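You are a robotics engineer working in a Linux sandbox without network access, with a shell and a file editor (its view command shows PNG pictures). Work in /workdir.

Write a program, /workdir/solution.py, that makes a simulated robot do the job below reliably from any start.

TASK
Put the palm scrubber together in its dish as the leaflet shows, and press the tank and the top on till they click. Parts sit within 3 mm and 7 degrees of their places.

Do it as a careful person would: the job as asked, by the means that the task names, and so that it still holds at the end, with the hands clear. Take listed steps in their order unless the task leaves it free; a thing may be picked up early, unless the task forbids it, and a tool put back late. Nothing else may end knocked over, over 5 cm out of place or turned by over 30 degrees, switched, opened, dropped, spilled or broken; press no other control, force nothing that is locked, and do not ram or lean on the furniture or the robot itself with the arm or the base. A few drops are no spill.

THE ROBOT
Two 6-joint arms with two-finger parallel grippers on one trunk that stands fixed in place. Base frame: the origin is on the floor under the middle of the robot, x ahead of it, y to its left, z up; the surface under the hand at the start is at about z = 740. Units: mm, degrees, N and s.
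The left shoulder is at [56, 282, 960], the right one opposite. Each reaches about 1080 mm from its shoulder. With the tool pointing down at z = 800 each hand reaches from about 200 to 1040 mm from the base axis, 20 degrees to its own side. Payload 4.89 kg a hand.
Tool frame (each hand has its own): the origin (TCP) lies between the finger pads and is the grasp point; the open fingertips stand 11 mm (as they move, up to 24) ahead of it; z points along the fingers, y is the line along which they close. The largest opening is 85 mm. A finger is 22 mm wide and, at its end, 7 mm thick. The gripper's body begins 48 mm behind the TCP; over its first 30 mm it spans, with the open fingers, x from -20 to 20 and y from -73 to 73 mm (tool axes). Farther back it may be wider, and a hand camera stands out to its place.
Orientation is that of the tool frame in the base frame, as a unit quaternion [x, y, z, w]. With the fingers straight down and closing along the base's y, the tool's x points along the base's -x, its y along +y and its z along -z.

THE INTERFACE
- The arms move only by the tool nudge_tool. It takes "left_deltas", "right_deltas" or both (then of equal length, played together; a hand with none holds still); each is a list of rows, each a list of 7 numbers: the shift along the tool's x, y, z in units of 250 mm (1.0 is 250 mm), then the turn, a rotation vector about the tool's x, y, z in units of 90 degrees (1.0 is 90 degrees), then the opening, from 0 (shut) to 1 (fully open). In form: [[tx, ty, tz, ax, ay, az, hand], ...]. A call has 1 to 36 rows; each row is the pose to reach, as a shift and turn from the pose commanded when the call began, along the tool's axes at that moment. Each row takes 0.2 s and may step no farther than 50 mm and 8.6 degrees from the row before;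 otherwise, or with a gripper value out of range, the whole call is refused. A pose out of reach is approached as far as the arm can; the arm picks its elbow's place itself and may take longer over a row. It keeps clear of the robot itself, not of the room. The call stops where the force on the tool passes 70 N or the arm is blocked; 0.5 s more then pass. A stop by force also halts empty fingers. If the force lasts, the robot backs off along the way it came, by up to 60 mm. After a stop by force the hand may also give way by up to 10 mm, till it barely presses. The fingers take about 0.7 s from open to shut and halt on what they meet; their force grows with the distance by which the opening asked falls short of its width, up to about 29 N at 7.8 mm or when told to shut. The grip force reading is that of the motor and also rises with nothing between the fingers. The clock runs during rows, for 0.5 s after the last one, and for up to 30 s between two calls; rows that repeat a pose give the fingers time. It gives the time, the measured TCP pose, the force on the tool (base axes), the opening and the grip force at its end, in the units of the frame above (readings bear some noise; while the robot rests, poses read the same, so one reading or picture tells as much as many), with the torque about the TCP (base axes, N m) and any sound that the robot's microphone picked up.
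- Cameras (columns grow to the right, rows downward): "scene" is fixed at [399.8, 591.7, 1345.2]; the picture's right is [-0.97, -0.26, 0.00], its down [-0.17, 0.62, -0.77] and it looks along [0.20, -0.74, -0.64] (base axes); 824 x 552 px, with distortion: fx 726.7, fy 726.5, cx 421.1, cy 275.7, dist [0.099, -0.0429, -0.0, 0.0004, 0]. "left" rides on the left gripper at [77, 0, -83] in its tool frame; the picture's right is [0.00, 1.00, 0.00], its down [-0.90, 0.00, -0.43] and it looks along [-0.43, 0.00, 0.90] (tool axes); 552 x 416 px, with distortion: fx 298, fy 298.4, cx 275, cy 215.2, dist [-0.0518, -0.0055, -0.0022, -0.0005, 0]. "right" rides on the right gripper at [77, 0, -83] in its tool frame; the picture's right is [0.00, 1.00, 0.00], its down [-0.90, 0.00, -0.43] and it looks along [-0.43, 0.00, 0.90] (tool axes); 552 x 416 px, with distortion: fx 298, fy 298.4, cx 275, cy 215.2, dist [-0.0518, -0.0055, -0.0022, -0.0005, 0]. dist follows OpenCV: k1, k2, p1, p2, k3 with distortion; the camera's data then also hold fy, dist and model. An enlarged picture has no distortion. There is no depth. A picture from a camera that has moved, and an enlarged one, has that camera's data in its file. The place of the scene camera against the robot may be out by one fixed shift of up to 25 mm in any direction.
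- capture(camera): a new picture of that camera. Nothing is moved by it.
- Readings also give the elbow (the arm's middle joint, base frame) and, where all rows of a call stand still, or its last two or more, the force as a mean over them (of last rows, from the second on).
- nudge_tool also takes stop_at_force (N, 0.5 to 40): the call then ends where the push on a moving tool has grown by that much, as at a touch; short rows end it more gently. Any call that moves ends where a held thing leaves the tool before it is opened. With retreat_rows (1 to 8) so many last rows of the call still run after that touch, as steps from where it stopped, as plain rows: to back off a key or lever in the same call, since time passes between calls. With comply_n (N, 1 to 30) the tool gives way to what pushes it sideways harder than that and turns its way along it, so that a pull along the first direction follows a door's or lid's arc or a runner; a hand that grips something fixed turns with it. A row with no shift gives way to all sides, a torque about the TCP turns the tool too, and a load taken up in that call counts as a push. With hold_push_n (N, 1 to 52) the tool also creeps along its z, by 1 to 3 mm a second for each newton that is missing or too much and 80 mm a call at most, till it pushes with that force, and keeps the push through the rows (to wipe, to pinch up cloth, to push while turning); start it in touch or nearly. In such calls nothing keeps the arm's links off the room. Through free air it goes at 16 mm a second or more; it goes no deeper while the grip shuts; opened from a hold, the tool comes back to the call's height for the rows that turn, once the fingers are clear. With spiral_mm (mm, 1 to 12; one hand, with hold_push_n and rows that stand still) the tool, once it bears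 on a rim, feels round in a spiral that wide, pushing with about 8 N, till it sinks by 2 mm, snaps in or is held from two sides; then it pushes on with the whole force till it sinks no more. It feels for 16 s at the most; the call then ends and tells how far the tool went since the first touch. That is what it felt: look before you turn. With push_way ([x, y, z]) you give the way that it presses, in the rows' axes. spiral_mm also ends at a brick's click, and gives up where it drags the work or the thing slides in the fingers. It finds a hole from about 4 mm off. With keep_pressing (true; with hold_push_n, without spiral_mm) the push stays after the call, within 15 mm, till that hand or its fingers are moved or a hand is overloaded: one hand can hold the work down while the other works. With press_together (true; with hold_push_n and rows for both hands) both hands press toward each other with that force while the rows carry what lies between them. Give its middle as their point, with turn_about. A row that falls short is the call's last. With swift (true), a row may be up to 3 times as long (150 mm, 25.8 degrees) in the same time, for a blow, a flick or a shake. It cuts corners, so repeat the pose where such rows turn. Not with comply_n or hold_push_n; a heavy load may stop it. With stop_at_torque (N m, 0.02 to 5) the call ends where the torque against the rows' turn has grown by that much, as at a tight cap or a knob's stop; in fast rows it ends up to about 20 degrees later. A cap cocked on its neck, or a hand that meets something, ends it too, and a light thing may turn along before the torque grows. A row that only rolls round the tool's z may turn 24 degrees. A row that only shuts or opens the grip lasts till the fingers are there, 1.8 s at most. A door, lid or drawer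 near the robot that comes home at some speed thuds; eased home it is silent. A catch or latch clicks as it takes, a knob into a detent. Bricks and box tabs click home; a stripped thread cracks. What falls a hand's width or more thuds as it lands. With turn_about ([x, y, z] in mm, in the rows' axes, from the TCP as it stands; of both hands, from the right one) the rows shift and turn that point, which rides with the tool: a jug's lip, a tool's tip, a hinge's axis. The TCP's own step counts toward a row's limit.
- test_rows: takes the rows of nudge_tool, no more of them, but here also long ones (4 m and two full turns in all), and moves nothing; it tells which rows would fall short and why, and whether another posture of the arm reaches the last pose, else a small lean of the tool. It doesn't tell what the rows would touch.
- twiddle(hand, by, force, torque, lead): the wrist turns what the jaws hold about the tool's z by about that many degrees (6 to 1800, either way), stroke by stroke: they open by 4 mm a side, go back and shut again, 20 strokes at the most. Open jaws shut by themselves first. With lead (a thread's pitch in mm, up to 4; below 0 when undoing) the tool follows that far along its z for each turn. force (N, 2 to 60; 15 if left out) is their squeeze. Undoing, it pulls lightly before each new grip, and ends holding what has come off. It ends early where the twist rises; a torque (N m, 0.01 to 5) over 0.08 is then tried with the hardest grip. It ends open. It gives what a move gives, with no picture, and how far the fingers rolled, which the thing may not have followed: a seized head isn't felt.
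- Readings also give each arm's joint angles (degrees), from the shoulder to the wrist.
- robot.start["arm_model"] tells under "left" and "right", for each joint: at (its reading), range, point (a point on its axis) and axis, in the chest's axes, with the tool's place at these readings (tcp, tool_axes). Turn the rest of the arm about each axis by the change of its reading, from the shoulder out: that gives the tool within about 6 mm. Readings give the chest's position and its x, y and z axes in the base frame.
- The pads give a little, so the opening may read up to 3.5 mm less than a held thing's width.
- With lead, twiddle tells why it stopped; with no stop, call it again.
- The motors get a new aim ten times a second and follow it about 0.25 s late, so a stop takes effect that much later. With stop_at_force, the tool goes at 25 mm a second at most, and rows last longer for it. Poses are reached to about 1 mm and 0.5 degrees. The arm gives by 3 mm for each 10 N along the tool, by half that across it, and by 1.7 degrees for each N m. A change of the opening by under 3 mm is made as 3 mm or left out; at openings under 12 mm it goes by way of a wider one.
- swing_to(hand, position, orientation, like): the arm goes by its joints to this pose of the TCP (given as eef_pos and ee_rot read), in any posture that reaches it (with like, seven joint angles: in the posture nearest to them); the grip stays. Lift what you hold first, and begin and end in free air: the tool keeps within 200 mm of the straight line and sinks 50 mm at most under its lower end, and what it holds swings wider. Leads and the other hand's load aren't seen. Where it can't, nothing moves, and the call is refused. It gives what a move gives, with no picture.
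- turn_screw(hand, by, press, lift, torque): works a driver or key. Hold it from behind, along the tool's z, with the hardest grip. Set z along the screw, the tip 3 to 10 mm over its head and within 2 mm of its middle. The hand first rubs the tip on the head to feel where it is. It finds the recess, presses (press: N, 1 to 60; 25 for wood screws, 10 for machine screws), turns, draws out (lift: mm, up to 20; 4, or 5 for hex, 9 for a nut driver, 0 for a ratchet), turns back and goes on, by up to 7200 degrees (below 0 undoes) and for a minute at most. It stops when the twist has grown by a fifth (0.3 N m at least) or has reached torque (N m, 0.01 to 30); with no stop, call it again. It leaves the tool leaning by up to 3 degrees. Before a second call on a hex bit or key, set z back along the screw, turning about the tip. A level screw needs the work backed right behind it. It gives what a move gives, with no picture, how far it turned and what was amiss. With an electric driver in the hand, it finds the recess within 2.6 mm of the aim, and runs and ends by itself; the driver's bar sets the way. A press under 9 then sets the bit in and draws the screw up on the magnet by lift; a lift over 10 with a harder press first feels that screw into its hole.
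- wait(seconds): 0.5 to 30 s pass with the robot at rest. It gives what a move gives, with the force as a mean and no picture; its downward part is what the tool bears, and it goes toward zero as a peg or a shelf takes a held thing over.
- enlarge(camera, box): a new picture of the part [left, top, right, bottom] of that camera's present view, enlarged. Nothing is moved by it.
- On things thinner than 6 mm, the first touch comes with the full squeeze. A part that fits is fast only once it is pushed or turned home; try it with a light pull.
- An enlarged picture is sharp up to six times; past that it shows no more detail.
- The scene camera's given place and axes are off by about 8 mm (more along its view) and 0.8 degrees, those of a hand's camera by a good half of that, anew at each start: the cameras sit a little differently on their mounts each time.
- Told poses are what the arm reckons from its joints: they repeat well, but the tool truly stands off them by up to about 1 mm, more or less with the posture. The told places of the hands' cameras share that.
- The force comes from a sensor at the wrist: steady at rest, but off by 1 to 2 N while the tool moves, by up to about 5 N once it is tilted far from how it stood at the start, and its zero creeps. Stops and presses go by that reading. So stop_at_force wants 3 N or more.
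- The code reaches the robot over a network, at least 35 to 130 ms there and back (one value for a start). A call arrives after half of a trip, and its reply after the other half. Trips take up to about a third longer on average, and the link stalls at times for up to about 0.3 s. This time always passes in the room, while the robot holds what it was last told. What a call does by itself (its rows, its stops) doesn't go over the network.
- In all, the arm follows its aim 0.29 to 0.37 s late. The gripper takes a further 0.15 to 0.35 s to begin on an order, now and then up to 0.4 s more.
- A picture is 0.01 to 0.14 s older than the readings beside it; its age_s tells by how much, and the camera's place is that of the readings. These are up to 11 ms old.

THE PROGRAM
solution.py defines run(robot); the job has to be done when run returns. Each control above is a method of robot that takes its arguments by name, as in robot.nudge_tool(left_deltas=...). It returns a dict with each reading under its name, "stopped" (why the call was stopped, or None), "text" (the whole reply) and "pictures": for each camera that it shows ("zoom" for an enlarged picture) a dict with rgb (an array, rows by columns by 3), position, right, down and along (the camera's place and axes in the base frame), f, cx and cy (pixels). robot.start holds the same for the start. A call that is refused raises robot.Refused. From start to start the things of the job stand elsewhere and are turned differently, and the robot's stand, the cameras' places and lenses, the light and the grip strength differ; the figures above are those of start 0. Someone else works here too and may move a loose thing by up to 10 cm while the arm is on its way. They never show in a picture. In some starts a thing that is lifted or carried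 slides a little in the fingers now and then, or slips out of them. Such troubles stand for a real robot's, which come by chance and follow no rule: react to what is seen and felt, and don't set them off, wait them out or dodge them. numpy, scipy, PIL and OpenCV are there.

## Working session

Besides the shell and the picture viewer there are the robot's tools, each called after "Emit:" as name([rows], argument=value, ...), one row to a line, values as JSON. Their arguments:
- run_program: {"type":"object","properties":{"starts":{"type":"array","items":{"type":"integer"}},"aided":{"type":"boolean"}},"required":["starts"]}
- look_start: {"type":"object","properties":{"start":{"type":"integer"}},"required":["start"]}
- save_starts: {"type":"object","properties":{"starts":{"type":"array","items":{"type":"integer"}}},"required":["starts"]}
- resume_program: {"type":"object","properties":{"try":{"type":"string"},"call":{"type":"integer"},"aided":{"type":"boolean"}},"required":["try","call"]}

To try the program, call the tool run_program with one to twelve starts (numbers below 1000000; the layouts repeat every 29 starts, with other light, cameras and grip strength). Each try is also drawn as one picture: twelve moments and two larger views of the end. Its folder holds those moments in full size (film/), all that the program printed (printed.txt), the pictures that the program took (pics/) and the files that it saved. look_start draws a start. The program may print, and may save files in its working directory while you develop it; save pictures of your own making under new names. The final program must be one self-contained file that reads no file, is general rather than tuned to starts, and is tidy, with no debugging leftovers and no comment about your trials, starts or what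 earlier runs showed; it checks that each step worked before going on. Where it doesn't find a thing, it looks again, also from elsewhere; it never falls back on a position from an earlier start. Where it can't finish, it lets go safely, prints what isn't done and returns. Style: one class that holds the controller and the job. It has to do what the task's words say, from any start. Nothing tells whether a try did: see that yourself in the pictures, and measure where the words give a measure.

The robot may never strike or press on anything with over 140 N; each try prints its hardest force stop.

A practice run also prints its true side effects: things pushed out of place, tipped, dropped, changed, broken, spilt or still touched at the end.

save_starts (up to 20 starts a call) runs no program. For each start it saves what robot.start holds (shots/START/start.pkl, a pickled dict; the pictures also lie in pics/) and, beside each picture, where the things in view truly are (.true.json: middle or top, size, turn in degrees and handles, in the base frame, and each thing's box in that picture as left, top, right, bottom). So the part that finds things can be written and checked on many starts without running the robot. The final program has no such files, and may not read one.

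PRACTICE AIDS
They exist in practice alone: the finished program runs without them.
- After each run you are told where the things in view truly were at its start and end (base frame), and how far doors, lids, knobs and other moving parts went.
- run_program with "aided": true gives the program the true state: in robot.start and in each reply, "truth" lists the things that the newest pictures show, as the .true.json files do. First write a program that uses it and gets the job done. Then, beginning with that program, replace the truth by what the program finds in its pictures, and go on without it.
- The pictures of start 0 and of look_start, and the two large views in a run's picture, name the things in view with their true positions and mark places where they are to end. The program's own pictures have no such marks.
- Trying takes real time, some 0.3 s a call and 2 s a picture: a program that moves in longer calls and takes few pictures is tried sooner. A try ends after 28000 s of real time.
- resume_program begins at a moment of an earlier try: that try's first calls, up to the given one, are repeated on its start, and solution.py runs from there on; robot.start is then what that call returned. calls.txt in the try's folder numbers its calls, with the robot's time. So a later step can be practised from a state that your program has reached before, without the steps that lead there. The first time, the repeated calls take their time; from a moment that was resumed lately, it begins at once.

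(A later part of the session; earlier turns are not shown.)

```bash
cd /workdir && cat src/c_survey.py src/d_plan.py
```

```text
# ---------------------------------------------------------------- the table seen from above

def mosaic(views):
    """One view straight down, put together from views that share their eye."""
    axes, f, centre, size = np.array([[0.0, 1, 0], [1, 0, 0], [0, 0, -1]]), 900.0, (680, 180), (1360, 840)
    above = views[0]._replace(axes=axes, f=f, centre=np.array(centre))
    points = on_level(above, np.dstack(np.meshgrid(*map(np.arange, size))), BOARD_Z)
    rgb, covered = np.zeros(points.shape), np.zeros(points.shape[:2], bool)
    for view in views:
        tile, seen = sample(view.rgb, project(view, points)), in_sight(view._replace(tool=None), points)
        shared = seen & covered
        exposure = np.median((rgb[shared] + 1) / (tile[shared] + 1), 0) if shared.any() else 1
        rgb[seen & ~covered] = tile[seen & ~covered] * exposure
        covered |= seen
    _, nearest_covered = distance_transform_edt(~covered, return_indices=True)
    return make_view(rgb[tuple(nearest_covered)], above.eye, axes, f, centre)


def tones(rgb):
    """The logarithms of green over red, of green over blue, and of green."""
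    red, green, blue = np.moveaxis(np.log(rgb + 8), -1, 0)
    return np.stack([green - red, green - blue, green])


def mat_like(rgb):
    over_red, over_blue, light = tones(blur(rgb, 1.0))
    return (ramp(over_red + over_blue, 0.15, 0.27) * ramp(over_red, -0.04, 0.0)
            * ramp(over_red - over_blue, 0.15, 0.05) * ramp(light, 3.6, 4.0))


def grid(xs, ys):
    return np.stack(np.meshgrid(xs, ys, [0.0], indexing="ij"), -1)[:, :, 0]


def find_board(view):
    """The middle and axes of the grey board on the green mat, and how clearly it shows (0 to 1)."""
    green = mat_like(view.rgb)
    along_x, along_y = np.linspace(-1, 1, 20), np.linspace(-1, 1, 40)
    rim = np.vstack([*grid([-1, 1], along_y), *grid(along_x, [-1, 1])]) * [*BOARD_HALF, 0]
    out = np.vstack([*grid([-1, 1], 0 * along_y), *grid(0 * along_x, [-1, 1])])

    def contrast(centres, yaw, band):
        outside, inside = (
            sample(green, project(view, centres[:, None] + (rim + side * out) @ turn(UP, yaw).T), cv2.BORDER_CONSTANT)
            for side in (band, -band))
        return np.mean(outside - inside, 1)

    centre, yaw = np.array([650.0, 0.0, BOARD_Z]), 0.0
    for count, step, turns in ((40, 8.0, 8), (5, 2.5, 4), (4, 0.8, 3)):
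        span = np.arange(-count, count + 1) * step
        centres = centre + grid(span, span).reshape(-1, 3)
        yaws = yaw + np.arange(-turns, turns + 1) * step * 0.35
        scores = np.array([contrast(centres, a, step) + contrast(centres, a, 2 * step) for a in yaws]) / 2
        i, k = np.unravel_index(np.argmax(scores), scores.shape)
        centre, yaw = centres[k], yaws[i]
    return centre, turn(UP, yaw), float(contrast(centre[None], yaw, 6.0)[0])


def find_table(view):
    """The board, the mat's edges and the foot line of the leaflet, or None."""
    board, axes, clearness = find_board(view)
    if clearness < 0.35:
        return None
    green = mat_like(view.rgb)
    under = np.array([*board[:2], MAT_Z])
    xs, ys = np.arange(-260, 261, 2.0), np.arange(-320, 321, 2.0)
    on_mat = sample(green, project(view, under + grid(xs, ys)), cv2.BORDER_CONSTANT)
    across, ahead = np.cumsum(on_mat.mean(0) - 0.1), np.cumsum(on_mat.mean(1) - 0.2)
    mat = under[[0, 1, 1]] + [xs[np.argmin(ahead[xs < -BOARD_HALF[0]])], ys[np.argmin(across[ys < -BOARD_HALF[1]])],
                              ys[ys > BOARD_HALF[1]][np.argmax(across[ys > BOARD_HALF[1]])]]
    xs, lines = np.arange(90, 300, 1.0), []
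    for yaw in np.arange(-15, 15.1, 0.5):
        points = under + grid(xs, np.arange(-160, 161, 4.0)) @ turn(UP, yaw).T
        share = sample(green, project(view, points), cv2.BORDER_CONSTANT).mean(1)
        fall = np.convolve(share, [-1, -1, -1, 0, 1, 1, 1], "valid")
        lines.append((fall.max(), xs[3 + np.argmax(fall)], yaw))
    _, distance, yaw = max(lines)
    return Table(board, axes, *mat, under + heading(yaw) * distance, -heading(yaw))


def likeness(view, table):
    """For each part, the plainest first, a picture of how much its surroundings have that part's colour or grain."""
    tone = tones(blur(view.rgb, 1.0))
    spots = table.board + grid(np.arange(-80, 81, 8.0), np.arange(-180, 181, 8.0)) @ table.axes.T
    grey = np.median(tones(sample(view.rgb, project(view, spots))), (1, 2), keepdims=True)
    over_red, over_blue, light = (tone - grey).astype(np.float32)
    scale = pixels_per_mm(view, table.board)
    pale = ramp(light, 0.1, 0.3) * ramp(over_red, 0.1, 0.05)
    cream = pale * ramp(over_blue - over_red, 0.09, 0.17)
    teal = ramp(over_red - over_blue, 0.05, 0.15)
    dark = ramp(light, -0.6, -0.9) * ramp(np.abs(over_red), 0.5, 0.3)
    grain = ramp(np.abs(light - cv2.medianBlur(cv2.medianBlur(blur(light, 1.5), 5), 5)), 0.03, 0.12)
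    bristles = ramp(over_blue - over_red, 0.25, 0.4) * ramp(over_red, -0.4, -0.25) * ramp(blur(grain, 2 * scale), 0.3, 0.5)
    maps = {"dish": cream, "top": ramp(over_red, 0.5, 0.75), "seal": dark, "head": pale - cream + bristles,
            "tank": pale - cream + teal * ramp(over_red, 0.7, 0.5), "valve": ramp(over_red, -0.5, -0.9), "spring": grain}
    found = {}
    for name, image in maps.items():
        kernel = disc(RADIUS[name] * scale).astype(np.float32)
        found[name] = blur(cv2.filter2D(image, -1, kernel / kernel.sum()), 2 * scale)
    return found


def candidates(view, table, likely, name, taken, dish=None):
    """Up to five places that look like a part, and how much so.

    They lie on the mat, away from the parts already `taken`; or, if its pose is given, on and against the dish.
    """
    peaks = (likely > 0.08) & (likely >= cv2.dilate(likely, disc(4)))
    on_dish, on_board, on_mat = (on_level(view, np.argwhere(peaks)[:, ::-1], z + HEIGHT[name] / 2)
                                 for z in (BOARD_Z + HEIGHT["dish"], BOARD_Z, MAT_Z))
    places = on_dish if dish else np.where(board_margin(table, on_board)[:, None] > 0, on_board, on_mat)
    inside = np.min([places[:, 0] - table.near, places[:, 1] - table.right, table.left - places[:, 1]], 0)
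    score = likely[peaks] * (0.5 + 0.5 * ramp(inside, 0, 15))
    score *= (inside > -10) & ((places - table.leaflet) @ table.facing > RADIUS[name] * 0.3)
    if dish:
        score *= np.linalg.norm((places - dish.foot)[:, :2], axis=1) < RADIUS["dish"] + RADIUS[name]
    for other, pose in taken.items():
        sight = np.linalg.norm(np.cross(unit(places - view.eye), middle(other, pose) - view.eye), axis=1)
        score *= sight > RADIUS[other] + 3
    for _ in range(5):
        if score.any():
            place = places[np.argmax(score)]
            yield place, score.max()
            score *= np.linalg.norm(places - place, axis=1) > RADIUS[name]


def find_part(view, name, places, before=None, riders=(), under=()):
    """A part's pose at one of some scored places in a view from above, or None.

    It is preferred where it was `before`. `riders` name the parts that sit on it; it may lie on the parts `under`.
    """
    best = SURE[name] + 0.2, None
    for place, score in places:
        guesses = [about_middle(name, place, axis) for axis in stances(name)]
        hiding = [*under, *((rider, Pose(guesses[0].foot + UP * SEAT[rider], UP)) for rider in riders)]
        pose, share = search(name, guesses, [crop(view, place, RADIUS[name] * 2.2 + 5)], 3 + RADIUS[name] / 2, hiding,
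                             (guesses[0], np.eye(3), [50, 50, 10 if under else 1], [1e3] * 3))
        trace("find", name, place, score, share, len(under))
        if name in SMALL:
            pose = about_middle(name, place, pose.axis)
        stayed = before is not None and np.linalg.norm(middle(name, pose) - middle(name, before)) < 20
        rank = share + min(score, 0.6) + 0.15 * stayed
        if share > SURE[name] * 0.65 and rank > best[0]:
            best = rank, pose
    return best[1]


def crop(view, point, half):
    """The part of a view within `half` mm of a point."""
    size = int(2 * half * pixels_per_mm(view, point))
    corner = np.round(project(view, point)) - size // 2
    rgb = sample(view.rgb, corner + np.dstack(np.meshgrid(range(size), range(size))))
    return make_view(rgb, view.eye, view.axes, view.f, view.centre - corner)


def stances(name):
    """Axes to try for a part that may stand, lean or lie any way."""
    return directions(18, 90 if name in REVERSIBLE else 36 if name == "dish" else 180)


# ---------------------------------------------------------------- the arm and its room

def arm_plane(hand, place, way):
    """For a tool at `place` that points `way`: the arm's root, its wrist, and the normal of the plane it bends in."""
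    root = np.array([60.0, 420.0 * SIDE[hand], 960.0])
    wrist = place - 242 * way
    x, y, _ = wrist - root
    bearing = np.arctan2(y, x) + SIDE[hand] * np.arcsin(133 / max(np.hypot(x, y), 133))
    return root, wrist, heading(np.degrees(bearing) + 90)


def unrolled(hand, place, way):
    """The tool's axes with the last joint in the middle of its range."""
    return frame(way, np.cross(arm_plane(hand, place, way)[2], way))


def roll(hand, tool):
    x, y, _ = tool.axes[:, 0] @ unrolled(hand, tool.place, tool.axes[:, 2])
    return float(np.degrees(np.arctan2(y, x)))


def wrist_joints(hand, tool):
    """The arm's root and its three wrist joints, from the forearm out."""
    root, wrist, normal = arm_plane(hand, tool.place, tool.axes[:, 2])
    bend = wrist + 100 * unit(np.cross(normal, tool.axes[:, 2]))
    return np.array([root, bend + 133 * SIDE[hand] * normal, bend, wrist])


def in_reach(hand, tool, spare=0):
    root, forearm_end = wrist_joints(hand, tool)[:2]
    return 200 < np.linalg.norm(forearm_end - root) < 805 - spare and abs(roll(hand, tool)) < 171


def path(hand, start, end, step):
    """Tool poses along a straight line, at most `step` mm and 7 degrees apart, that keep the last joint in range."""
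    ways, rolls = (start.axes[:, 2], end.axes[:, 2]), (roll(hand, start), roll(hand, end))
    count = int(np.linalg.norm(end.place - start.place) / step) + 1
    while True:
        tools = []
        for t in np.arange(1, count + 1) / count:
            place, way = start.place + t * (end.place - start.place), unit(ways[0] + t * (ways[1] - ways[0]))
            tools.append(Tool(place, turn(way, rolls[0] + t * (rolls[1] - rolls[0])) @ unrolled(hand, place, way)))
        widest = max(np.linalg.norm(turn_between(a, b)) for a, b in zip([start] + tools, tools))
        if widest <= 7:
            return tools
        count = int(count * widest / 7) + 1


def turn_between(start, end):
    """The rotation vector, in degrees and in the first tool pose's axes, that leads to the second."""
    return np.degrees(Rotation.from_matrix(start.axes.T @ end.axes).as_rotvec())


def shifted(tool, shift):
    return Tool(tool.place + shift, tool.axes)


def to_tool(tool, pose):
    return Pose((pose.foot - tool.place) @ tool.axes, pose.axis @ tool.axes)


def from_tool(tool, pose):
    return Pose(tool.place + tool.axes @ pose.foot, tool.axes @ pose.axis)


@lru_cache(None)
def hand_balls(opening):
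    """Balls (x, y, z, radius in the tool frame) for the fingers, the gripper's body, the camera and its line of sight."""
    half, tip = opening / 2, tip_ahead(opening)
    finger = [(x, half + y, tip - z, 0) for x, y, z in product((-11, -5.5, 0, 5.5, 11), (0, 7.5), (0, 8, 16, 30))]
    finger += [(0, half + 7, tip - z, 8) for z in (11, 20, 29)]
    finger += [(0, half + 10, tip - 50, 19), (0, half / 2 + 32, -62, 22)]
    body = [(0, 0, -75, 30), (-33, 0, -85, 20), (0, 0, -112, 46), (0, 0, -150, 46), (0, 0, -195, 48), (0, 0, -280, 50)]
    camera = [(84, 0, -97, 23), (58, 0, -115, 14), (50, 0, -44, 4), (31, 0, -16, 4)]
    return np.vstack([finger, np.multiply(finger, [1, -1, 1, 1]), body, camera])


def beyond(*gaps):
    """The signed distance to a box-like solid, from the distances beyond each of its faces."""
    gaps = np.array(gaps)
    return np.linalg.norm(np.maximum(gaps, 0), axis=0) + np.minimum(gaps.max(0), 0)


def board_margin(table, points):
    """How far inside the board's edge points lie."""
    return np.min(BOARD_HALF - np.abs((points - table.board) @ table.axes)[..., :2], -1)


def over_ground(table, points):
    return np.minimum(points[:, 2] - MAT_Z, beyond(-board_margin(table, points), points[:, 2] - BOARD_Z))


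def off_things(table, parts, points):
    """Distance of points to the parts, the leaflet and whatever stands beside the mat."""
    y, height = points[:, 1], points[:, 2] - MAT_Z
    face = unit(table.facing + UP * np.tan(np.radians(LEAFLET_LEAN)))
    gaps = [beyond((points - table.leaflet) @ face - 3, height - LEAFLET_HEIGHT),
            beyond(np.minimum(y - table.right + 8, table.left + 4 - y), height - CLUTTER_HEIGHT)]
    for name, pose in parts:
        offset = points - middle(name, pose)
        gap = beyond(np.linalg.norm(np.cross(offset, pose.axis), axis=1) - RADIUS[name],
                     np.abs(offset @ pose.axis) - HEIGHT[name] / 2)
        gaps.append(np.maximum(gap, part_distance(name, pose, points)) if name in ("dish", "head") else gap)
    return np.min(gaps, 0)


def clearance(hand, tool, opening, table, parts):
    """The least room between the hand and the ground, and between the hand and the things on it."""
    balls = hand_balls(round(opening))
    centres = np.vstack([tool.place + balls[:, :3] @ tool.axes.T, wrist_joints(hand, tool)[1:]])
    radii = np.append(balls[:, 3], [60] * 3)
    return np.min(over_ground(table, centres) - radii), np.min(off_things(table, parts, centres) - radii)


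def lowest(name, pose):
    return middle(name, pose)[2] - depth_below_middle(name, pose.axis)


def highest(name, pose):
    return middle(name, pose)[2] + depth_below_middle(name, -pose.axis)


def settled(name, pose, table, eye):
    """A pose measured from `eye`, made to rest flat on the board or the mat if it nearly does."""
    centre = middle(name, pose)
    ground = BOARD_Z if board_margin(table, centre) > 0 else MAT_Z
    for axis in [UP, -UP] + [unit(pose.axis * [1, 1, 0])] * (name in SMALL):
        gap = centre[2] - depth_below_middle(name, axis) - ground
        if angle(axis, pose.axis) < 3.5 and abs(gap) < 4:
            return about_middle(name, centre - gap * (eye - centre) / (eye - centre)[2], axis)
    return pose


def grips(name, purpose):
    """Poses in the tool frame in which to hold a part, to "mount" it, to "stand" it up or to "lay" it down.

    Each comes from the angle between tool and part, and from where the fingertips' lower corner lies:
    how far above the part's foot and how far beside its axis.
    """
    deep = min(RADIUS[name] * 0.83, 12)
    low, waist = GRIP_HEIGHT[name], WAIST[name]
    if purpose == "mount":
        shapes = [(25, low, 2)] if name == "seal" else [(0, low, 11), (12, low, 7), (24, low, 5)]
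    else:
        shapes = []
        for pitch in (40, 50) if purpose == "stand" else (90, 75, 105, 135):
            sin, cos = np.sin(np.radians(pitch)), np.cos(np.radians(pitch))
            beside = max(22 * cos, 0) - deep
            shapes.append((pitch, max(2, waist - 11 * sin + (beside - 11 * cos) * cos / sin), beside))
    held = []
    for (pitch, height, beside), side, y in product(shapes, (1, -1), (-20.6, 20.6) if name == "seal" else (0,)):
        axis, outward = (turn([0, side, 0], pitch) @ v for v in (-UP, [side, 0, 0]))
        corner = np.array([11 * side, y, tip_ahead(GRIP_WIDTH[name])])
        held.append(Pose(corner - axis * height - outward * beside, axis))
    return held


def best_tool(hand, held, pose, opening, table, parts):
    """The cost and the tool pose of the easiest way to have a part, held so, at `pose`; the pose is None if none."""
    best = np.inf, None
    for spin in range(0, 360, 15):
        axes = turn(pose.axis, spin) @ frame(pose.axis, (0, 1, 0.001)) @ frame(held.axis, (0, 1, 0)).T
        tool = Tool(pose.foot - axes @ held.foot, axes)
        lean = angle(axes[:, 2], -UP)
        approach = [shifted(tool, -axes[:, 2] * back) for back in (0, 20, 45)]
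        if lean > 60 or not all(in_reach(hand, t) for t in (tool, shifted(approach[-1], UP * 80))):
            continue
        ground, room = np.min([clearance(hand, t, opening, table, parts) for t in approach], 0)
        cost = abs(roll(hand, tool)) / 50 + lean / 20 - min(room, 12) - min(ground, 1)
        if ground > -0.5 and room > 0.5 and cost < best[0]:
            best = cost, tool
    return best


def grasps(hand, name, pose, purpose, table, parts):
    """The ways to take a part for some purpose, the best first."""
    found = []
    for held, (spare, penalty) in product(grips(name, purpose), ((14, 0), (7, 4))):
        opening = GRIP_WIDTH[name] + spare - 3 * (name == "seal")
        cost, tool = best_tool(hand, held, pose, opening, table, parts)
        if tool:
            found.append((cost + penalty + angle(held.axis, -UP) / 4 * (purpose == "mount"), Grasp(tool, held, opening)))
    return [grasp for _, grasp in sorted(found, key=lambda f: f[0])]


def stopover(hand, name, held, near, table, parts):
    """A tool pose that sets a held part on a free spot of the board: upright if the grip allows, else on its side."""
    upright = angle(held.axis, -UP) < 65
    spots = table.board + grid(np.arange(-75, 76, 15.0), np.arange(-165, 166, 15.0)).reshape(-1, 3) @ table.axes.T
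    free = off_things(table, parts, spots + UP * 3) - RADIUS[name] * (1 if upright else 1.5)
    margin = board_margin(table, spots) - RADIUS[name]
    cost = np.linalg.norm(spots - near, axis=1) / 10 - np.minimum(free, 45) - np.minimum(margin, 30)
    for i in np.argsort(cost):
        if free[i] < 8 or margin[i] < 3:
            continue
        for axis in [UP] if upright else [heading(a) for a in (180, 150, 210, 120, 240, 90, 270)]:
            pose = about_middle(name, spots[i] + UP * depth_below_middle(name, axis), axis)
            ease, tool = best_tool(hand, held, pose, GRIP_WIDTH[name] + 14, table, parts)
            if ease < -3 and grasps(hand, name, pose, "mount" if upright else "stand", table, parts):
                return tool
    return None
```

```bash
cd /workdir && sed -n 1,330p src/e_job.py
```

```text
# ---------------------------------------------------------------- the job

class Setback(Exception):
    """A step did not work out."""


class ScrubberJob:
    """Drives the arms, one at a time, and puts the scrubber together."""

    def __init__(self, robot):
        self.robot = robot
        self.readings = robot.start
        self.aim, self.cameras = {}, {}
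        for self.hand in SIDE:
            tool = self.aim[self.hand] = self.tool()
            eye, axes = picture_view(robot.start["pictures"][self.hand]).told
            self.cameras[self.hand] = (eye - tool.place) @ tool.axes, axes @ tool.axes
        self.opening = dict.fromkeys(SIDE, 85.0)
        self.mounts = {}
        self.table = None
        self.poses, self.dish_measured = {}, False
        self.stack = ["dish"]
        self.clicked = set()
        self.working_on, self.presses, self.regrips = None, 0, 0
        self.load, self.held, self.plumb = None, None, None

    # ------------------------------------------------------------ moving

    def tool(self):
        return Tool(np.array(self.readings[self.hand + "_eef_pos"], float),
                    Rotation.from_quat(self.readings[self.hand + "_ee_rot"]).as_matrix())

    def force(self):
        return np.array(self.readings[self.hand + "_force"], float)

    def width(self):
        return self.readings[self.hand + "_grip_width"]

    def move(self, tool, step=35.0, rest=0, **options):
        """Takes the working hand straight to a pose. Tells whether it got there without a stop."""
        return self.play(path(self.hand, self.aim[self.hand], tool, step) + [tool] * rest, **options)

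    def play(self, tools, **options):
        """Takes the working hand through poses, one to a row, and minds the load and the clicks on the way."""
        for first in range(0, len(tools), 16):
            start, leg = self.aim[self.hand], tools[first:first + 16]
            rows = [[*((t.place - start.place) @ start.axes / 250), *(turn_between(start, t) / 90),
                     self.opening[self.hand] / 85] for t in leg]
            reply = self.readings = self.robot.nudge_tool(**{self.hand + "_deltas": np.array(rows).tolist()}, **options)
            self.follow(leg[-1], reply["stopped"] or "commanded" in reply["text"] or "hold_push_n" in options)
            if re.search(r"heard:.*(snap|click)", reply["text"]):
                self.clicked.add(self.working_on)
            if self.load and self.width() < GRIP_WIDTH[self.load] - 4:
                self.load = None
                raise Setback("it slipped out of the fingers")
            if reply["stopped"]:
                return False
        return True

    def follow(self, wanted, reset):
        """Keeps track of the commanded pose, which rows start from and the measured pose only hints at."""
        measured = self.tool()
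        gap, twist = measured.place - wanted.place, turn_between(wanted, measured)
        share = 1.0 if reset or np.linalg.norm(gap) > 2.5 else 0.4
        self.aim[self.hand] = Tool(wanted.place + share * gap,
                                   wanted.axes @ Rotation.from_rotvec(np.radians(share * twist)).as_matrix())

    def feel(self, tool, force=4.0, step=5.0):
        """Goes slowly toward a pose and stops at a touch. Gives how far it fell short."""
        self.move(tool, step, stop_at_force=force)
        return np.linalg.norm(self.tool().place - tool.place)

    def set_fingers(self, opening):
        self.opening[self.hand] = opening
        self.move(self.aim[self.hand])

    def others(self, *names):
        return [(name, pose) for name, pose in self.poses.items() if name not in names and name != self.load]

    def bottom(self, tool):
        """The height of the lowest point of the hand and its load."""
        balls = hand_balls(round(min(self.width(), self.opening[self.hand])))
        low = np.min(tool.place[2] + balls[:, :3] @ tool.axes[2] - balls[:, 3])
        return min(low, lowest(self.load, from_tool(tool, self.held))) if self.load else low

    def carry(self, tool):
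        """Takes the load to a pose. As far as the way is free it stays low over the board, where a fall does least."""
        start, things = self.aim[self.hand], self.others()
        if self.bottom(start) < BOARD_Z + 12 and len(self.poses) == len(SEAT):
            way = [shifted(t, UP * (BOARD_Z + 12 - self.bottom(t))) for t in [start, *path(self.hand, start, tool, 20)]]
            centres = np.array([middle(self.load, from_tool(t, self.held)) for t in way])
            room = np.minimum(off_things(self.table, things, centres) - np.hypot(RADIUS[self.load], HEIGHT[self.load] / 2),
                              [clearance(self.hand, t, self.width(), self.table, things)[1] for t in way])
            free = np.cumprod(room[1:] > np.minimum(room[:-1] + 2, 12))
            trace("carry", self.load, free.sum(), len(free), room[:3])
            if self.play(path(self.hand, start, way[0], 8) + way[1:1 + free.sum()]) and free.all():
                self.move(tool, 8)
                return
        self.travel(tool)

    def travel(self, tool, opening=None):
        """Goes up, over everything on the table and clear of the leaflet, and gently down to a pose."""
        start, things = self.aim[self.hand], self.others()
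        level = max([MAT_Z + CLUTTER_HEIGHT] + [highest(*thing) for thing in things]) + 12
        ends = [shifted(t, UP * max(level - self.bottom(t), 0)) for t in (start, tool)]
        sag = max(level - 4 - self.bottom(t) for t in path(self.hand, *ends, 30))
        ends = [shifted(t, UP * max(sag, 0)) for t in ends]

        def room(route):
            tools = [t for leg in zip(route, route[1:]) for t in path(self.hand, *leg, 30)]
            return min(10, *(clearance(self.hand, t, self.width(), self.table, [])[1] for t in tools))

        detours = [[ends[0], *(shifted(t, self.table.facing * back) for t in ends), ends[1]] for back in (60, 140)]
        route = max([ends, *detours], key=room)
        if route[0].place[2] > start.place[2] + 1:
            self.move(route[0], 15)
        if opening is not None:
            self.opening[self.hand] = opening
        for waypoint in route[1:]:
            if not self.move(waypoint, 25 if self.load else 40):
                raise Setback("the arm was stopped on its way")
        if route[-1].place[2] > tool.place[2] + 1 and self.feel(tool) > 3:
            raise Setback("something is in the hand's way")

    def park(self):
        """Takes the empty hand up and out to its own side."""
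        here = self.aim[self.hand]
        if here.place[2] < 950:
            self.move(shifted(here, [-20, 0, 970 - here.place[2]]), 25)
        self.opening[self.hand] = 85.0
        self.move(Tool(np.array([420.0, 500.0 * SIDE[self.hand], 970.0]), DOWN), 45)

    def switch_to(self, hand):
        if hand != self.hand:
            self.park()
            self.hand = hand

    def use(self, hand):
        """Makes a hand the working one, with the other out of the way and its camera calibrated."""
        self.switch_to(hand)
        if hand not in self.mounts:
            self.calibrate()

    def reaches(self, hand, name, spare=25):
        return in_reach(hand, Tool(np.array([*self.poses[name].foot[:2], 900]), DOWN), spare)

    def hand_for(self, name):
        """The hand that reaches a part and, if it can be, the dish too."""
        return max(SIDE, key=lambda hand: (
            self.reaches(hand, name), self.reaches(hand, "dish"),
            self.reaches(hand, name, 70) + self.reaches(hand, "dish", 70), hand == self.hand))

    # ------------------------------------------------------------ looking

    def picture(self, box):
        picture = self.robot.enlarge(camera=self.hand, box=[float(v) for v in box])["pictures"]["zoom"]
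        return picture_view(picture, self.mounts.get(self.hand, np.zeros(6)), self.tool(), self.width())

    def look(self, point, half):
        """A close view, from where the hand is, of what lies within `half` mm of a point."""
        tool, lens = self.tool(), self.robot.start["pictures"][self.hand]
        eye, axes = self.cameras[self.hand]
        eye, axes = mounted((tool.place + tool.axes @ eye, axes @ tool.axes.T), self.mounts.get(self.hand, np.zeros(6)))
        *flat, depth = axes @ (point - eye)
        flat = np.array(flat) / depth
        size = np.array(lens["rgb"].shape[1::-1], float)
        reach = size / size[1] * np.clip(lens["f"] * half / depth, size[1] / 12, size[1] / 2 - 1)
        centre = (lens["cx"], lens["cy"]) + lens["f"] * flat * (1 + lens.get("dist", [0])[0] * flat @ flat)
        centre = np.clip(centre, reach + 0.1, size - reach - 0.1)
        return self.picture([*(centre - reach), *(centre + reach)])

    def vantage(self, point, axes, ray, distance):
        """The tool pose from which the camera sees a point along a ray (x and y over z, tool axes), or None."""
        tool = Tool(point - axes @ (unit([*ray, 1]) * distance + self.cameras[self.hand][0]), axes)
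        if in_reach(self.hand, tool) and min(clearance(self.hand, tool, 85, self.table, self.others())) > 15:
            return tool
        return None

    def stereo(self, *spots):
        """For each spot (a point and a half width), two close views from its two sides."""
        pairs = [((-0.25, -0.33), (-0.25, 0.33)), ((-0.5, -0.33), (-0.5, 0.33)),
                 ((-0.5, 0.0), (-0.5, -0.6 * SIDE[self.hand]))]
        for distance, rays in product((245, 290), pairs):
            tools = [self.vantage(spots[0][0], DOWN, ray, distance) for ray in rays]
            if all(tools):
                views = []
                for tool in sorted(tools, key=lambda t: np.linalg.norm(t.place - self.aim[self.hand].place)):
                    self.travel(tool, 85)
                    views.append([self.look(*spot) for spot in spots])
                return list(zip(*views))
        raise Setback("there is no place to look from")

    def calibrate(self):
        """Finds how the working hand's camera sits on its mount, by looking at one part from all round."""
        ways = [(UP, 0, (-0.3, -0.35), 250), (UP, 0, (-0.3, 0.35), 250), ((1, 0, 0), 20, (-0.2, 0), 260),
                (UP, 65, (-0.3, 0), 235), ((0, 1, 0), 22, (-0.3, 0), 260), (UP, -65, (-0.3, 0), 235),
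                ((1, 0, 0), -20, (-0.2, 0), 260), (UP, 0, (-0.1, 0), 330)]
        for name in sorted(self.poses, key=RADIUS.get, reverse=True):
            centre = middle(name, self.poses[name])
            tools = [self.vantage(centre, turn(axis, by) @ DOWN, ray, far)
                     or self.vantage(centre, turn(axis, by) @ DOWN, ray, far + 60) for axis, by, ray, far in ways]
            if name in self.stack[1:] or self.poses[name].axis[2] < 0.8 or tools.count(None) > 2:
                continue
            sightings = []
            for tool in filter(None, tools):
                self.travel(tool, 85)
                view = self.look(centre, RADIUS[name] + 25)
                pose, share = search(name, [about_middle(name, centre, axis) for axis in directions(12, 36)], [view], 28,
                                     [(other, self.poses[other]) for other in self.stack[1:]])
                if share > SURE[name] + 0.1:
                    sightings.append((view, pose))
            while len(sightings) >= 5:
                mount, misfits = calibration(name, *zip(*sightings))
                trace("calibration", self.hand, name, mount[:3], np.degrees(mount[3:]), misfits)
                if misfits.max() < 4:
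                    self.mounts[self.hand] = mount
                    return
                del sightings[np.argmax(misfits)]
            break
        raise Setback("the hand's camera could not be calibrated")

    def view_from_above(self, point):
        tool = Tool(np.array([point[0] - 38, point[1], 1118.0]), DOWN)
        while not in_reach(self.hand, tool):
            tool = shifted(tool, 10 * unit([450, 430 * SIDE[self.hand], 1118] - tool.place))
        if self.table:
            self.travel(tool, None if self.load else 85)
        else:
            self.move(tool, 45)
        height, width = self.robot.start["pictures"][self.hand]["rgb"].shape[:2]
        return mosaic([self.picture(np.array([u, v, u + 0.335, v + 0.335]) * [width, height, width, height])
                       for v, u in product((0.315, 0.0), (0.3325, 0.015, 0.65))])

    def find_work(self):
        """Looks down from one place after another till the board shows, and takes the hand on its side."""
        for self.hand in SIDE:
            self.park()
        for point in ((650, 0), (650, -200), (650, 200), (800, 0), (500, 0)):
            self.table = find_table(self.view_from_above(point))
            if self.table:
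                self.switch_to("left" if self.table.board[1] > 0 else "right")
                return
        raise Setback("the board is not to be seen")

    def surveys(self, sought=None):
        """Looks over the table from one place after another and notes where the parts seem to lie. Yields their names.

        The part that is sought comes last, so that none of the others is taken for it.
        """
        for x, y in ((0, 0), (-40, 90), (-40, -90), (70, 0)):
            view = self.view_from_above(((self.table.near + self.table.leaflet[0]) / 2 + x, self.table.board[1] + y))
            if x == y == 0:
                self.table = find_table(view) or self.table
            likely, found = likeness(view, self.table), {}
            for name in sorted(likely, key=lambda n: n == sought != "dish"):
                if name in self.stack[1:] or name == self.load:
                    continue
                riders = self.stack[1:] if name == "dish" else ()
                places = candidates(view, self.table, likely[name], name, found)
                pose = find_part(view, name, places, self.poses.get(name), riders)
                if not pose and name == sought != "dish":
                    places = candidates(view, self.table, likely[name], name, {}, self.poses["dish"])
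                    pose = find_part(view, name, places, under=self.hiding(name))
                if pose:
                    self.note(name, pose)
                    found.update({n: self.poses[n] for n in (name, *riders)})
            yield set(found)

    def survey(self, wanted):
        """Looks over the table till the wanted parts have shown. Tells whether they all have."""
        missing = set(wanted)
        for found in self.surveys():
            missing -= found
            if not missing:
                break
        return not missing

    def note(self, name, pose):
        """Notes a part's pose. If its ends look alike, the top is the end that was up before it toppled."""
        if name == "dish":
            if not self.dish_measured or np.linalg.norm((pose.foot - self.poses["dish"].foot)[:2]) > 6:
                self.place_stack(pose)
                self.dish_measured = False
            return
        if name in REVERSIBLE:
            centre, before = middle(name, pose), self.poses.get(name)
            top = UP
            if abs(pose.axis[2]) < 0.3:
                unmoved = before and abs(before.axis @ pose.axis) > 0.8 and np.linalg.norm(middle(name, before) - centre) < 40
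                outward = (centre - self.table.board) @ self.table.axes / [*BOARD_HALF, np.inf]
                top = before.axis if unmoved else self.table.axes @ outward ** 5
            pose = about_middle(name, centre, pose.axis if pose.axis @ top >= 0 else -pose.axis)
        self.poses[name] = pose

    def place_stack(self, dish):
        self.poses["dish"] = dish
        self.poses.update({name: self.seat(name) for name in self.stack})

    def seat(self, name, base="dish"):
        foot, axis, _ = self.poses[base]
        return Pose(foot + axis * (SEAT[name] - SEAT[base]), axis)

    def measure_dish(self, views, name):
        """Fits the dish, which bears the stack and perhaps the named part, to some views. Tells whether it is there."""
        dish = self.poses["dish"]
        above = [(other, self.poses[other]) for other in {*self.stack, name} - {"dish"}]
        guesses = [dish] + [about_middle("dish", middle("dish", dish), axis) for axis in directions(9, 18)]
        pose, share = search("dish", guesses, views, 14, above)
        if angle(pose.axis, UP) < 3:
            level = Pose(np.array([*pose.foot[:2], BOARD_Z if pose.foot[2] > MAT_Z + 6 else MAT_Z]), UP)
            pose, share = fit("dish", pose, views, above, (level, np.eye(3), [3, 3, 0.3], [0.005] * 3))
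        trace("inspect dish", share, error("dish", pose))
        if share < SURE["dish"] * (0.75 if above else 1):
            return False
        self.place_stack(pose)
        self.dish_measured = True
        return True

    def inspect(self, name):
        """Measures a part closely where it is thought to be, and the dish if it is on it. Tells whether it is there."""
        self.use(self.hand_for(name))
        centre, dish = middle(name, self.poses[name]), self.poses["dish"].foot
        close, wide = (centre, RADIUS[name] * 1.3 + 22), ((centre + dish) / 2, 68)
        on_dish = np.linalg.norm((centre - dish)[:2]) < 25
        if on_dish:
            pairs = self.stereo(wide, close) if name in SMALL else self.stereo(wide)
            if not self.measure_dish(pairs[0], name):
                return False
```

```bash
cd /workdir && sed -n 331,640p src/e_job.py; cat dev/z_dev.py; cat ev; cat dev/ed.py
```

```text
            if name == "dish":
                return True
        else:
            pairs = self.stereo(close)
        views = pairs[-1]
        if name == "valve":
            views = [redness(view) for view in views]
        guesses = [self.poses[name]] + [about_middle(name, centre, axis) for axis in stances(name)]
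        pose, share = search(name, guesses, views, 14, self.hiding(name))
        if name in SMALL and (on_dish or abs(pose.axis[2]) < 0.4):
            # In their holes or on their sides these show little of their tilt, so the natural one is tried too.
            natural = self.seat(name) if on_dish else about_middle(name, middle(name, pose), unit(pose.axis * [1, 1, 0]))
            natural, met = search(name, [natural], views, 14, self.hiding(name), (natural, np.eye(3), [9] * 3, [0.02, 0.02, 9]))
            trace("natural", met, error(name, natural), "free", share, error(name, pose))
            pose, share = (natural, met) if met > share - (0.1 if on_dish else 0.02) else (pose, share)
        if not on_dish:
            pose = settled(name, pose, self.table, (views[0].eye + views[1].eye) / 2)
        trace("inspect", name, share, error(name, pose))
        if share >= SURE[name]:
            self.note(name, pose)
        return share >= SURE[name]

    def hiding(self, name):
        """The mounted parts that may stand between the camera and a part."""
        return [(other, self.poses[other]) for other in self.stack if other != name]

    def locate(self, name):
        """Measures a part where it was last; failing that, wherever it shows from above, or on the dish."""
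        if name in self.poses and self.inspect(name):
            return
        if any(name in found and self.inspect(name) for found in self.surveys(name)):
            return
        self.poses[name] = self.seat(name)
        if not self.inspect(name):
            raise Setback("it is not to be seen")

    def sight_load(self):
        """Measures how the load sits in the fingers. Tells whether it can be mounted so."""
        name, tool = self.load, self.tool()
        expected = from_tool(tool, self.held)
        centre = middle(name, expected)
        views = [self.look(centre, RADIUS[name] * 1.3 + 10)]
        # The closing fingers may shove a part along the table, the seal most of all, but they do not lift it.
        level = frame(tool.axes @ self.plumb, tool.axes[:, 0])
        turns = [about_middle(name, centre, turn(tool.axes[:, 1], a) @ expected.axis) for a in range(-30, 31, 6)]
        firm = search(name, [expected], views, 3, prior=(expected, level, [1, 1, 0.05], [1, 0.4, 1]))
        slid = search(name, [expected], views, 10, prior=(expected, tool.axes, [1, 1, 1], [1, 1, 1]))
        turned = search(name, [slid[0]] + turns, views, 10, prior=(expected, tool.axes, [2, 1, 2], [1, 4, 1]))
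        pose, share = [firm, slid, turned][np.argmax([firm[1], slid[1] - 0.08, turned[1] - 0.14])]
        trace("load", name, "choice", [f[0] is pose for f in (firm, slid, turned)].index(True), *[(f[1], (middle(name, f[0]) - centre) @ tool.axes, angle(f[0].axis, expected.axis)) for f in (firm, slid, turned)], error(name, pose))
        if share < SURE[name] * 0.75:
            return False
        self.held = to_tool(tool, pose)
        shift = middle(name, pose) - centre
        if name == "seal":
            shift = shift @ level[:, 2]
        return angle(pose.axis, expected.axis) < 5 and np.linalg.norm(shift) < (2.5 if name in REVERSIBLE else 10)

    def sight_socket(self, name):
        """Measures the part that is to take the load. Tells whether it is where it was."""
        socket = SOCKET[name]
        expected = self.poses[socket]
        view = self.look(expected.foot + expected.axis * HEIGHT[socket] * 0.7, RADIUS[socket] + 16)
        pose, share = search(socket, [expected], [view], 8, self.hiding(socket) + [(name, from_tool(self.tool(), self.held))],
                             (expected, np.eye(3), [3, 3, 0.15], [0.1, 0.1, 1]))
        trace("socket", socket, share, pose.foot - expected.foot, angle(pose.axis, UP), error(socket, pose))
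        if share > SURE[socket] * 0.85:
            self.poses[socket] = pose
            self.place_stack(self.seat("dish", socket))
        return share > SURE[socket] * 0.85

    # ------------------------------------------------------------ handling

    def pick(self, name, grasp):
        way, pose = grasp.tool.axes[:, 2], self.poses[name]
        ahead = (middle(name, pose) - grasp.tool.place) @ way - tip_ahead(grasp.opening)
        back = depth_below_middle(name, pose.axis @ frame(way)) - ahead + 8
        self.travel(shifted(grasp.tool, -way * back), grasp.opening)
        for goal in (grasp.tool, None):
            view = self.look(middle(name, pose), RADIUS[name] * 1.3 + 10)
            seen, share = fit(name, pose, [view], self.hiding(name), (pose, np.eye(3), [0.5] * 3, [1] * 3))
            trace("still there", name, share, seen.foot - pose.foot)
            if share < SURE[name] * 0.7 or np.linalg.norm(middle(name, seen) - middle(name, pose)) > 3:
                raise Setback("it has moved")
            if goal and self.feel(goal) > 2:
                raise Setback("something is in the fingers' way")
        self.set_fingers(0)
        trace("grip", name, self.width(), (self.tool().place - grasp.tool.place) @ grasp.tool.axes, self.force())
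        if abs(self.width() - GRIP_WIDTH[name]) > 3.5:
            self.set_fingers(grasp.opening)
            raise Setback("the fingers did not close on it")
        held = to_tool(self.tool(), pose)
        self.load, self.held = name, Pose(held.foot * [1, 0, 1] + grasp.held.foot * [0, 1, 0], unit(held.axis * [1, 0, 1]))
        self.plumb = UP @ grasp.tool.axes

    def release(self, spare=12.0):
        """Opens the fingers a little and draws them back along themselves."""
        name, self.load = self.load, None
        self.poses[name] = from_tool(self.tool(), self.held)
        self.set_fingers(self.width() + spare)
        self.back_off()

    def back_off(self):
        here = self.aim[self.hand]
        self.move(shifted(here, unit(UP - here.axes[:, 2]) * 40), 12)

    def set_down(self, near):
        """Puts the load on a free spot of the board."""
        name = self.load
        tool = stopover(self.hand, name, self.held, near, self.table, self.others())
        if not tool:
            raise Setback("there is no room to set it down")
        goal = from_tool(tool, self.held)
        self.carry(shifted(tool, UP * 18))
        self.sight_load()
        tool = self.tool_for(goal)
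        self.feel(shifted(tool, UP * 5))
        short = self.feel(shifted(tool, UP * -3), 3.5, 1.5)
        trace("set down", name, short, self.force())
        self.release()

    def tool_for(self, goal):
        """The tool pose, turned as little as can be, at which the load has the pose `goal`."""
        axes = self.aim[self.hand].axes
        axes = swing(axes @ self.held.axis, goal.axis) @ axes
        return Tool(goal.foot - axes @ self.held.foot, axes)

    def fetch(self, name):
        """Takes a part up. Tells whether it can go straight to its seat; if not, it has been set down more handily."""
        pose, things = self.poses[name], self.others(name)
        for purpose in ("mount",) if name == "seal" else ("mount", "stand", "lay"):
            direct = purpose == "mount" and self.reaches(self.hand, "dish")
            near = self.poses["dish"].foot * [0.9, 0, 1] if purpose == "mount" else pose.foot
            for grasp in grasps(self.hand, name, pose, purpose, self.table, things):
                if direct or stopover(self.hand, name, grasp.held, near, self.table, things):
                    trace("grasp", name, purpose, self.hand, grasp.held, grasp.opening, "roll", roll(self.hand, grasp.tool), grasp.tool.axes[:, 2], clearance(self.hand, grasp.tool, grasp.opening, self.table, things))
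                    self.pick(name, grasp)
                    if not direct:
                        self.set_down(near)
                    return direct
        raise Setback("the fingers cannot get at it")

    def insert(self, name):
        """Carries the load to its seat, lowers it home and lets go."""
        _, tool = best_tool(self.hand, self.held, self.seat(name), GRIP_WIDTH[name] + 12, self.table, self.others(*self.stack))
        if not tool:
            raise Setback("the hand cannot get at its seat")
        over = max(highest(other, self.poses[other]) for other in self.stack) - self.seat(name).foot[2]
        aside = -unit(tool.axes[:, 0] * [1, 1, 0]) * (RADIUS[name] + 20)
        self.carry(shifted(tool, UP * max(over + 16, 50) + aside))
        if not self.sight_socket(name):
            self.dish_measured = False
            self.survey(["dish"])
            raise Setback("the dish has moved")
        if not self.sight_load() and self.regrips < 2:
            self.regrips += 1
            raise Setback("it has slid in the fingers")
        seat = self.seat(name)
        home = self.tool_for(seat)
        self.move(shifted(home, seat.axis * (over + 6)), 15)
        if not self.lower(name, home, seat.axis):
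            self.move(shifted(home, seat.axis * (over + 6)), 10)
            raise Setback("it does not go in")
        if name in CLICKING and name not in self.clicked:
            self.move(self.aim[self.hand], rest=8, hold_push_n=30)
        self.release(3.6 if name == "seal" else 10)

    def lower(self, name, home, axis):
        """Feels the load into its socket, trying all round the expected place. Tells whether it went in.

        The fingers cannot follow the valve, the seal and the spring all the way; these slide the rest by themselves.
        """
        tips = np.array([[x, 0, tip_ahead(self.width())] for x in (-11, 11)])
        end = max(LEDGE[name] - np.min((tips - self.held.foot * [1, 0, 1]) @ self.held.axis), 0)
        around = [far * heading(a + skew) for far, skew in ((1.4, 0), (2.5, 30)) for a in range(0, 360, 60)]
        for offset in [np.zeros(3), *around]:
            above = shifted(home, offset + axis * (TRAVEL[name] + 2.5))
            self.move(above, 6)
            self.feel(shifted(home, offset + axis * (end if name in SMALL else end - 2)), 4 if name == "seal" else 6, 2.5)
            trace("lower", name, "offset", offset, "at", self.tool().place - home.place, "short", (self.tool().place - home.place) @ axis - end)
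            if (self.tool().place - home.place) @ axis < end + 2.5:
                return True
            self.move(above, 6)
        return False

    def press(self, name):
        """Pushes a part that has entered its socket down with the fingertips."""
        opening = {"head": 16, "valve": 0, "seal": 37, "tank": 20, "spring": 6, "top": 0}[name]
        seat = self.seat(name)
        under = Pose(np.array([0, 0, tip_ahead(opening) + HEIGHT[name]]), -UP)
        _, home = best_tool(self.hand, under, seat, opening, self.table, self.others(name, *self.stack))
        if not home:
            raise Setback("the hand cannot get at its seat")
        lean = np.cross(seat.axis, self.poses[name].axis)
        if np.linalg.norm(lean) > 0.04:
            home = Tool(home.place, frame(-seat.axis, lean * np.sign(lean @ home.axes[:, 0])))
        self.travel(shifted(home, seat.axis * 28), opening)
        short = self.feel(shifted(home, seat.axis * -2), 8, 2.5)
        trace("press", name, short - 2, self.force())
        if name in CLICKING:
            self.move(self.aim[self.hand], rest=8, hold_push_n=32)
        self.back_off()

    def steady_dish(self):
        """Draws the dish onto the board if it leans or hangs over the edge so far that it could tip."""
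        drawn = np.zeros(3)
        for _ in range(2):
            self.locate("dish")
            start = np.array([*middle("dish", self.poses["dish"])[:2], BOARD_Z])
            level = angle(self.poses["dish"].axis, UP) < 3
            if level and not -RADIUS["dish"] < board_margin(self.table, start) < 20:
                return
            moves = np.array([heading(a) * far for far in range(0, 41, 4) for a in range(0, 360, 15)])
            room = np.min([off_things(self.table, self.others("dish"), start + moves * t + UP * 5) for t in (0.5, 1)], 0)
            gain = np.minimum(board_margin(self.table, start + moves), 30) - np.linalg.norm(moves, axis=1) / 10
            barred = (room < RADIUS["dish"] + 6) | (np.linalg.norm(drawn + moves, axis=1) > 41)
            shift = moves[np.argmax(gain - 100 * barred)]
            drawn += shift
            trace("dish", board_margin(self.table, start), shift)
            if not shift.any():
                return
            axes = min((frame(-UP, v) for v in (shift, -shift)), key=lambda a: abs(roll(self.hand, Tool(start, a))))
            inside = Tool(start + UP * (15 + tip_ahead(0)), axes)
            self.travel(inside, 0)
            self.feel(shifted(inside, shift + unit(shift) * 14.7), 12, 4)
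            self.move(shifted(self.aim[self.hand], unit(shift) * -8), 5)
            self.back_off()
            self.place_stack(Pose(start + shift, UP))

    # ------------------------------------------------------------ the order of work

    def misplacement(self, name):
        """How far a part is from its seat: sideways, upward, and in tilt."""
        seat, pose = self.seat(name), self.poses[name]
        gap = middle(name, pose) - middle(name, seat)
        return np.linalg.norm(np.cross(gap, seat.axis)), gap @ seat.axis, angle(pose.axis, seat.axis)

    def advance(self, name):
        """Looks at a part and does the next thing that it needs. Tells whether it was already in place."""
        if name == "dish":
            self.steady_dish()
            return True
        self.locate(name)
        if not self.dish_measured:
            self.locate("dish")
            return False
        aside, above, tilt = self.misplacement(name)
        trace("state", name, aside, above, tilt, self.clicked)
        if aside < 3 and abs(above) < 2.3 and tilt < 6 and (name in self.clicked or name not in CLICKING):
            self.stack.append(name)
            self.place_stack(self.poses["dish"])
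            return True
        if aside < 4 and -3 < above < TRAVEL[name] + 2 and tilt < 25 and self.presses < 2:
            self.presses += 1
            self.press(name)
        elif self.fetch(name):
            self.presses = 0
            self.insert(name)
        return False

    def mount(self, name):
        """Works at a part till it is seen in its place, beginning afresh after each setback."""
        self.working_on, self.presses, self.regrips = name, 0, 0
        troubles = []
        for _ in range(14):
            try:
                if troubles:
                    self.back_off()
                if self.load:
                    self.set_down(self.tool().place)
                if self.advance(name):
                    return
                troubles = []
            except (Setback, self.robot.Refused) as setback:
                troubles.append(str(setback))
                trace("SETBACK", name, setback)
                if troubles.count(troubles[-1]) == 4:
                    break
        raise Setback(f"{name}: {troubles[-1] if troubles else 'it does not sit right'}")

    def run(self):
        try:
            self.find_work()
            if not self.survey(["dish"]):
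                raise Setback("the dish is not to be seen")
            self.use(self.hand_for("dish"))
            self.survey(SEAT)
            for name in SEAT:
                self.mount(name)
            print("The scrubber is put together; the tank and the top have clicked.")
        except (Setback, self.robot.Refused) as trouble:
            print(f"Not done ({trouble}). Still to be mounted:", ", ".join(n for n in SEAT if n not in self.stack))
        with suppress(Setback, self.robot.Refused):
            if self.load:
                self.set_down(self.tool().place)
        with suppress(Setback, self.robot.Refused):
            if self.load:
                self.feel(shifted(self.tool(), UP * (MAT_Z - self.bottom(self.tool()))))
                self.release()
        self.park()


def run(robot):
    ScrubberJob(robot).run()


# ======== development only
import pickle, traceback
np.set_printoptions(precision=2, suppress=True, linewidth=200)
_DROP = []; _JOB = []; _rng = np.random.default_rng()
_MOST = 8; _out = open("out.txt", "w"); _T = {}; _S = []; _now = [0, 0]
def trace(*a):
    def f(x):
        if isinstance(x, (float, np.floating)): return "%.2f" % x
        if isinstance(x, tuple): return "(" + " ".join(map(f, x)) + ")"
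        return str(x)
    if a[0] == "SETBACK":
        _now.append(1)
        if len(_now) > 2 + _MOST: _out.write("ABORT %s\n" % (a,)); raise KeyError("abort")
    _out.write("%5.0f c%d s%d " % (_now[0], _now[1], len(_S) - 1) + " ".join(map(f, a)) + "\n"); _out.flush()
def error(name, pose):
    t = [t for k, t in _T.items() if k.endswith(name)]
    if not t: return "at %s tilt %.1f" % (middle(name, pose).round(1), angle(pose.axis, UP))
    return "ERR %s tilt %.1f/%d at %s" % ((middle(name, pose) - t[0]["centre"]).round(1), angle(pose.axis, UP), t[0]["tilt"], t[0]["centre"])
class _Robot:
    def __init__(s, r): s.r = r; s.start = r.start; s.Refused = r.Refused
    def __getattr__(s, k):
        def call(**kw):
            job = _JOB and _JOB[0]
            key = job and job.hand + "_deltas"
            if k == "nudge_tool" and job and job.load in _DROP and len(kw) == 1 and len(kw[key]) >= 4 and _rng.random() < 0.4:
                _DROP.remove(job.load); j = _rng.integers(0, len(kw[key]) - 1)
                for row in kw[key][j:]: row[6] = (job.width() + 14) / 85
                r = s.r.nudge_tool(**kw); trace("INJECTED DROP", job.load, j, len(kw[key]), r[job.hand + "_eef_pos"]); _now[1] += 2
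                return dict(s.r.nudge_tool(**{key: [[0] * 7]}), stopped="left the tool")
            r = getattr(s.r, k)(**kw); _now[1] += 1
            _now[0] = r.get("t", _now[0])
            _T.update({t["name"]: t for t in r.get("truth", [])})
            odd = [l[:150] for l in r["text"].split("\n") if "heard" in l or "short" in l or "commanded" in l and "force on the tool chan" not in l]
            if odd: trace("   >", odd)
            return r
        return call
_search, _fit, _depth = search, fit, [0]
def _pack(v): return dict(v._asdict(), rgb=cv2.imencode(".png", np.clip(v.rgb, 0, 255).astype(np.uint8))[1], gradient=None, tool=v.tool and tuple(v.tool))
def _plain(x): return [_plain(y) for y in x] if isinstance(x, (list, tuple)) else x
def search(name, poses, views, reach, others=(), prior=None):
    _depth[0] += 1; r = _search(name, poses, views, reach, others, prior); _depth[0] -= 1
    _S.append(dict(name=name, poses=_plain(poses), views=[_pack(v) for v in views], reach=reach, others=_plain(others), prior=_plain(prior), result=_plain(r), T=dict(_T)))
    return r
def fit(name, pose, views, others=(), prior=None):
    r = _fit(name, pose, views, others, prior)
    if not _depth[0]: _S.append(dict(name=name, poses=_plain([pose]), views=[_pack(v) for v in views], reach=0, others=_plain(others), prior=_plain(prior), result=_plain(r), T=dict(_T)))
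    return r
_find_table = find_table
def find_table(view):
    t = _find_table(view)
    _S.append(dict(name="table", views=[_pack(view)], result=_plain(t), T=dict(_T))); trace("table", t and (t.board, t.near, t.right, t.left, t.leaflet))
    return t
def run(robot):
    try: _JOB.append(ScrubberJob(_Robot(robot))); _JOB[0].run()
    except Exception: trace(traceback.format_exc()); print(traceback.format_exc()[-600:])
    pickle.dump(_S, open("fits.pkl", "wb"))
#!/bin/bash
# events of a run
grep -E "${2:-INJECT|SETB|state|grasp|press|left the}" /workdir/runs/$1/out.txt | sed -E 's/ +/ /g; s/\(\[.*\] 0.00\) //; s/ set\(\)//; s/ c[0-9]+ / /' | cut -c1-${3:-130}
def sub(f,a,b,n=1):
    p='/workdir/src/'+{'a':'a_head','b':'b_geom','c':'c_survey','d':'d_plan','e':'e_job'}[f]+'.py'; s=open(p).read()
    assert s.count(a)>=1, 'missing: '+a
    assert n==0 or s.count(a)==n, 'count %d: '%s.count(a)+a
    open(p,'w').write(s.replace(a,b))
def span(f,a,b,new):
    p='/workdir/src/'+{'a':'a_head','b':'b_geom','c':'c_survey','d':'d_plan','e':'e_job'}[f]+'.py'; s=open(p).read()
    i=s.index(a); j=s.index(b,i+1) if b else len(s)
    open(p,'w').write(s[:i]+new+s[j:])
```

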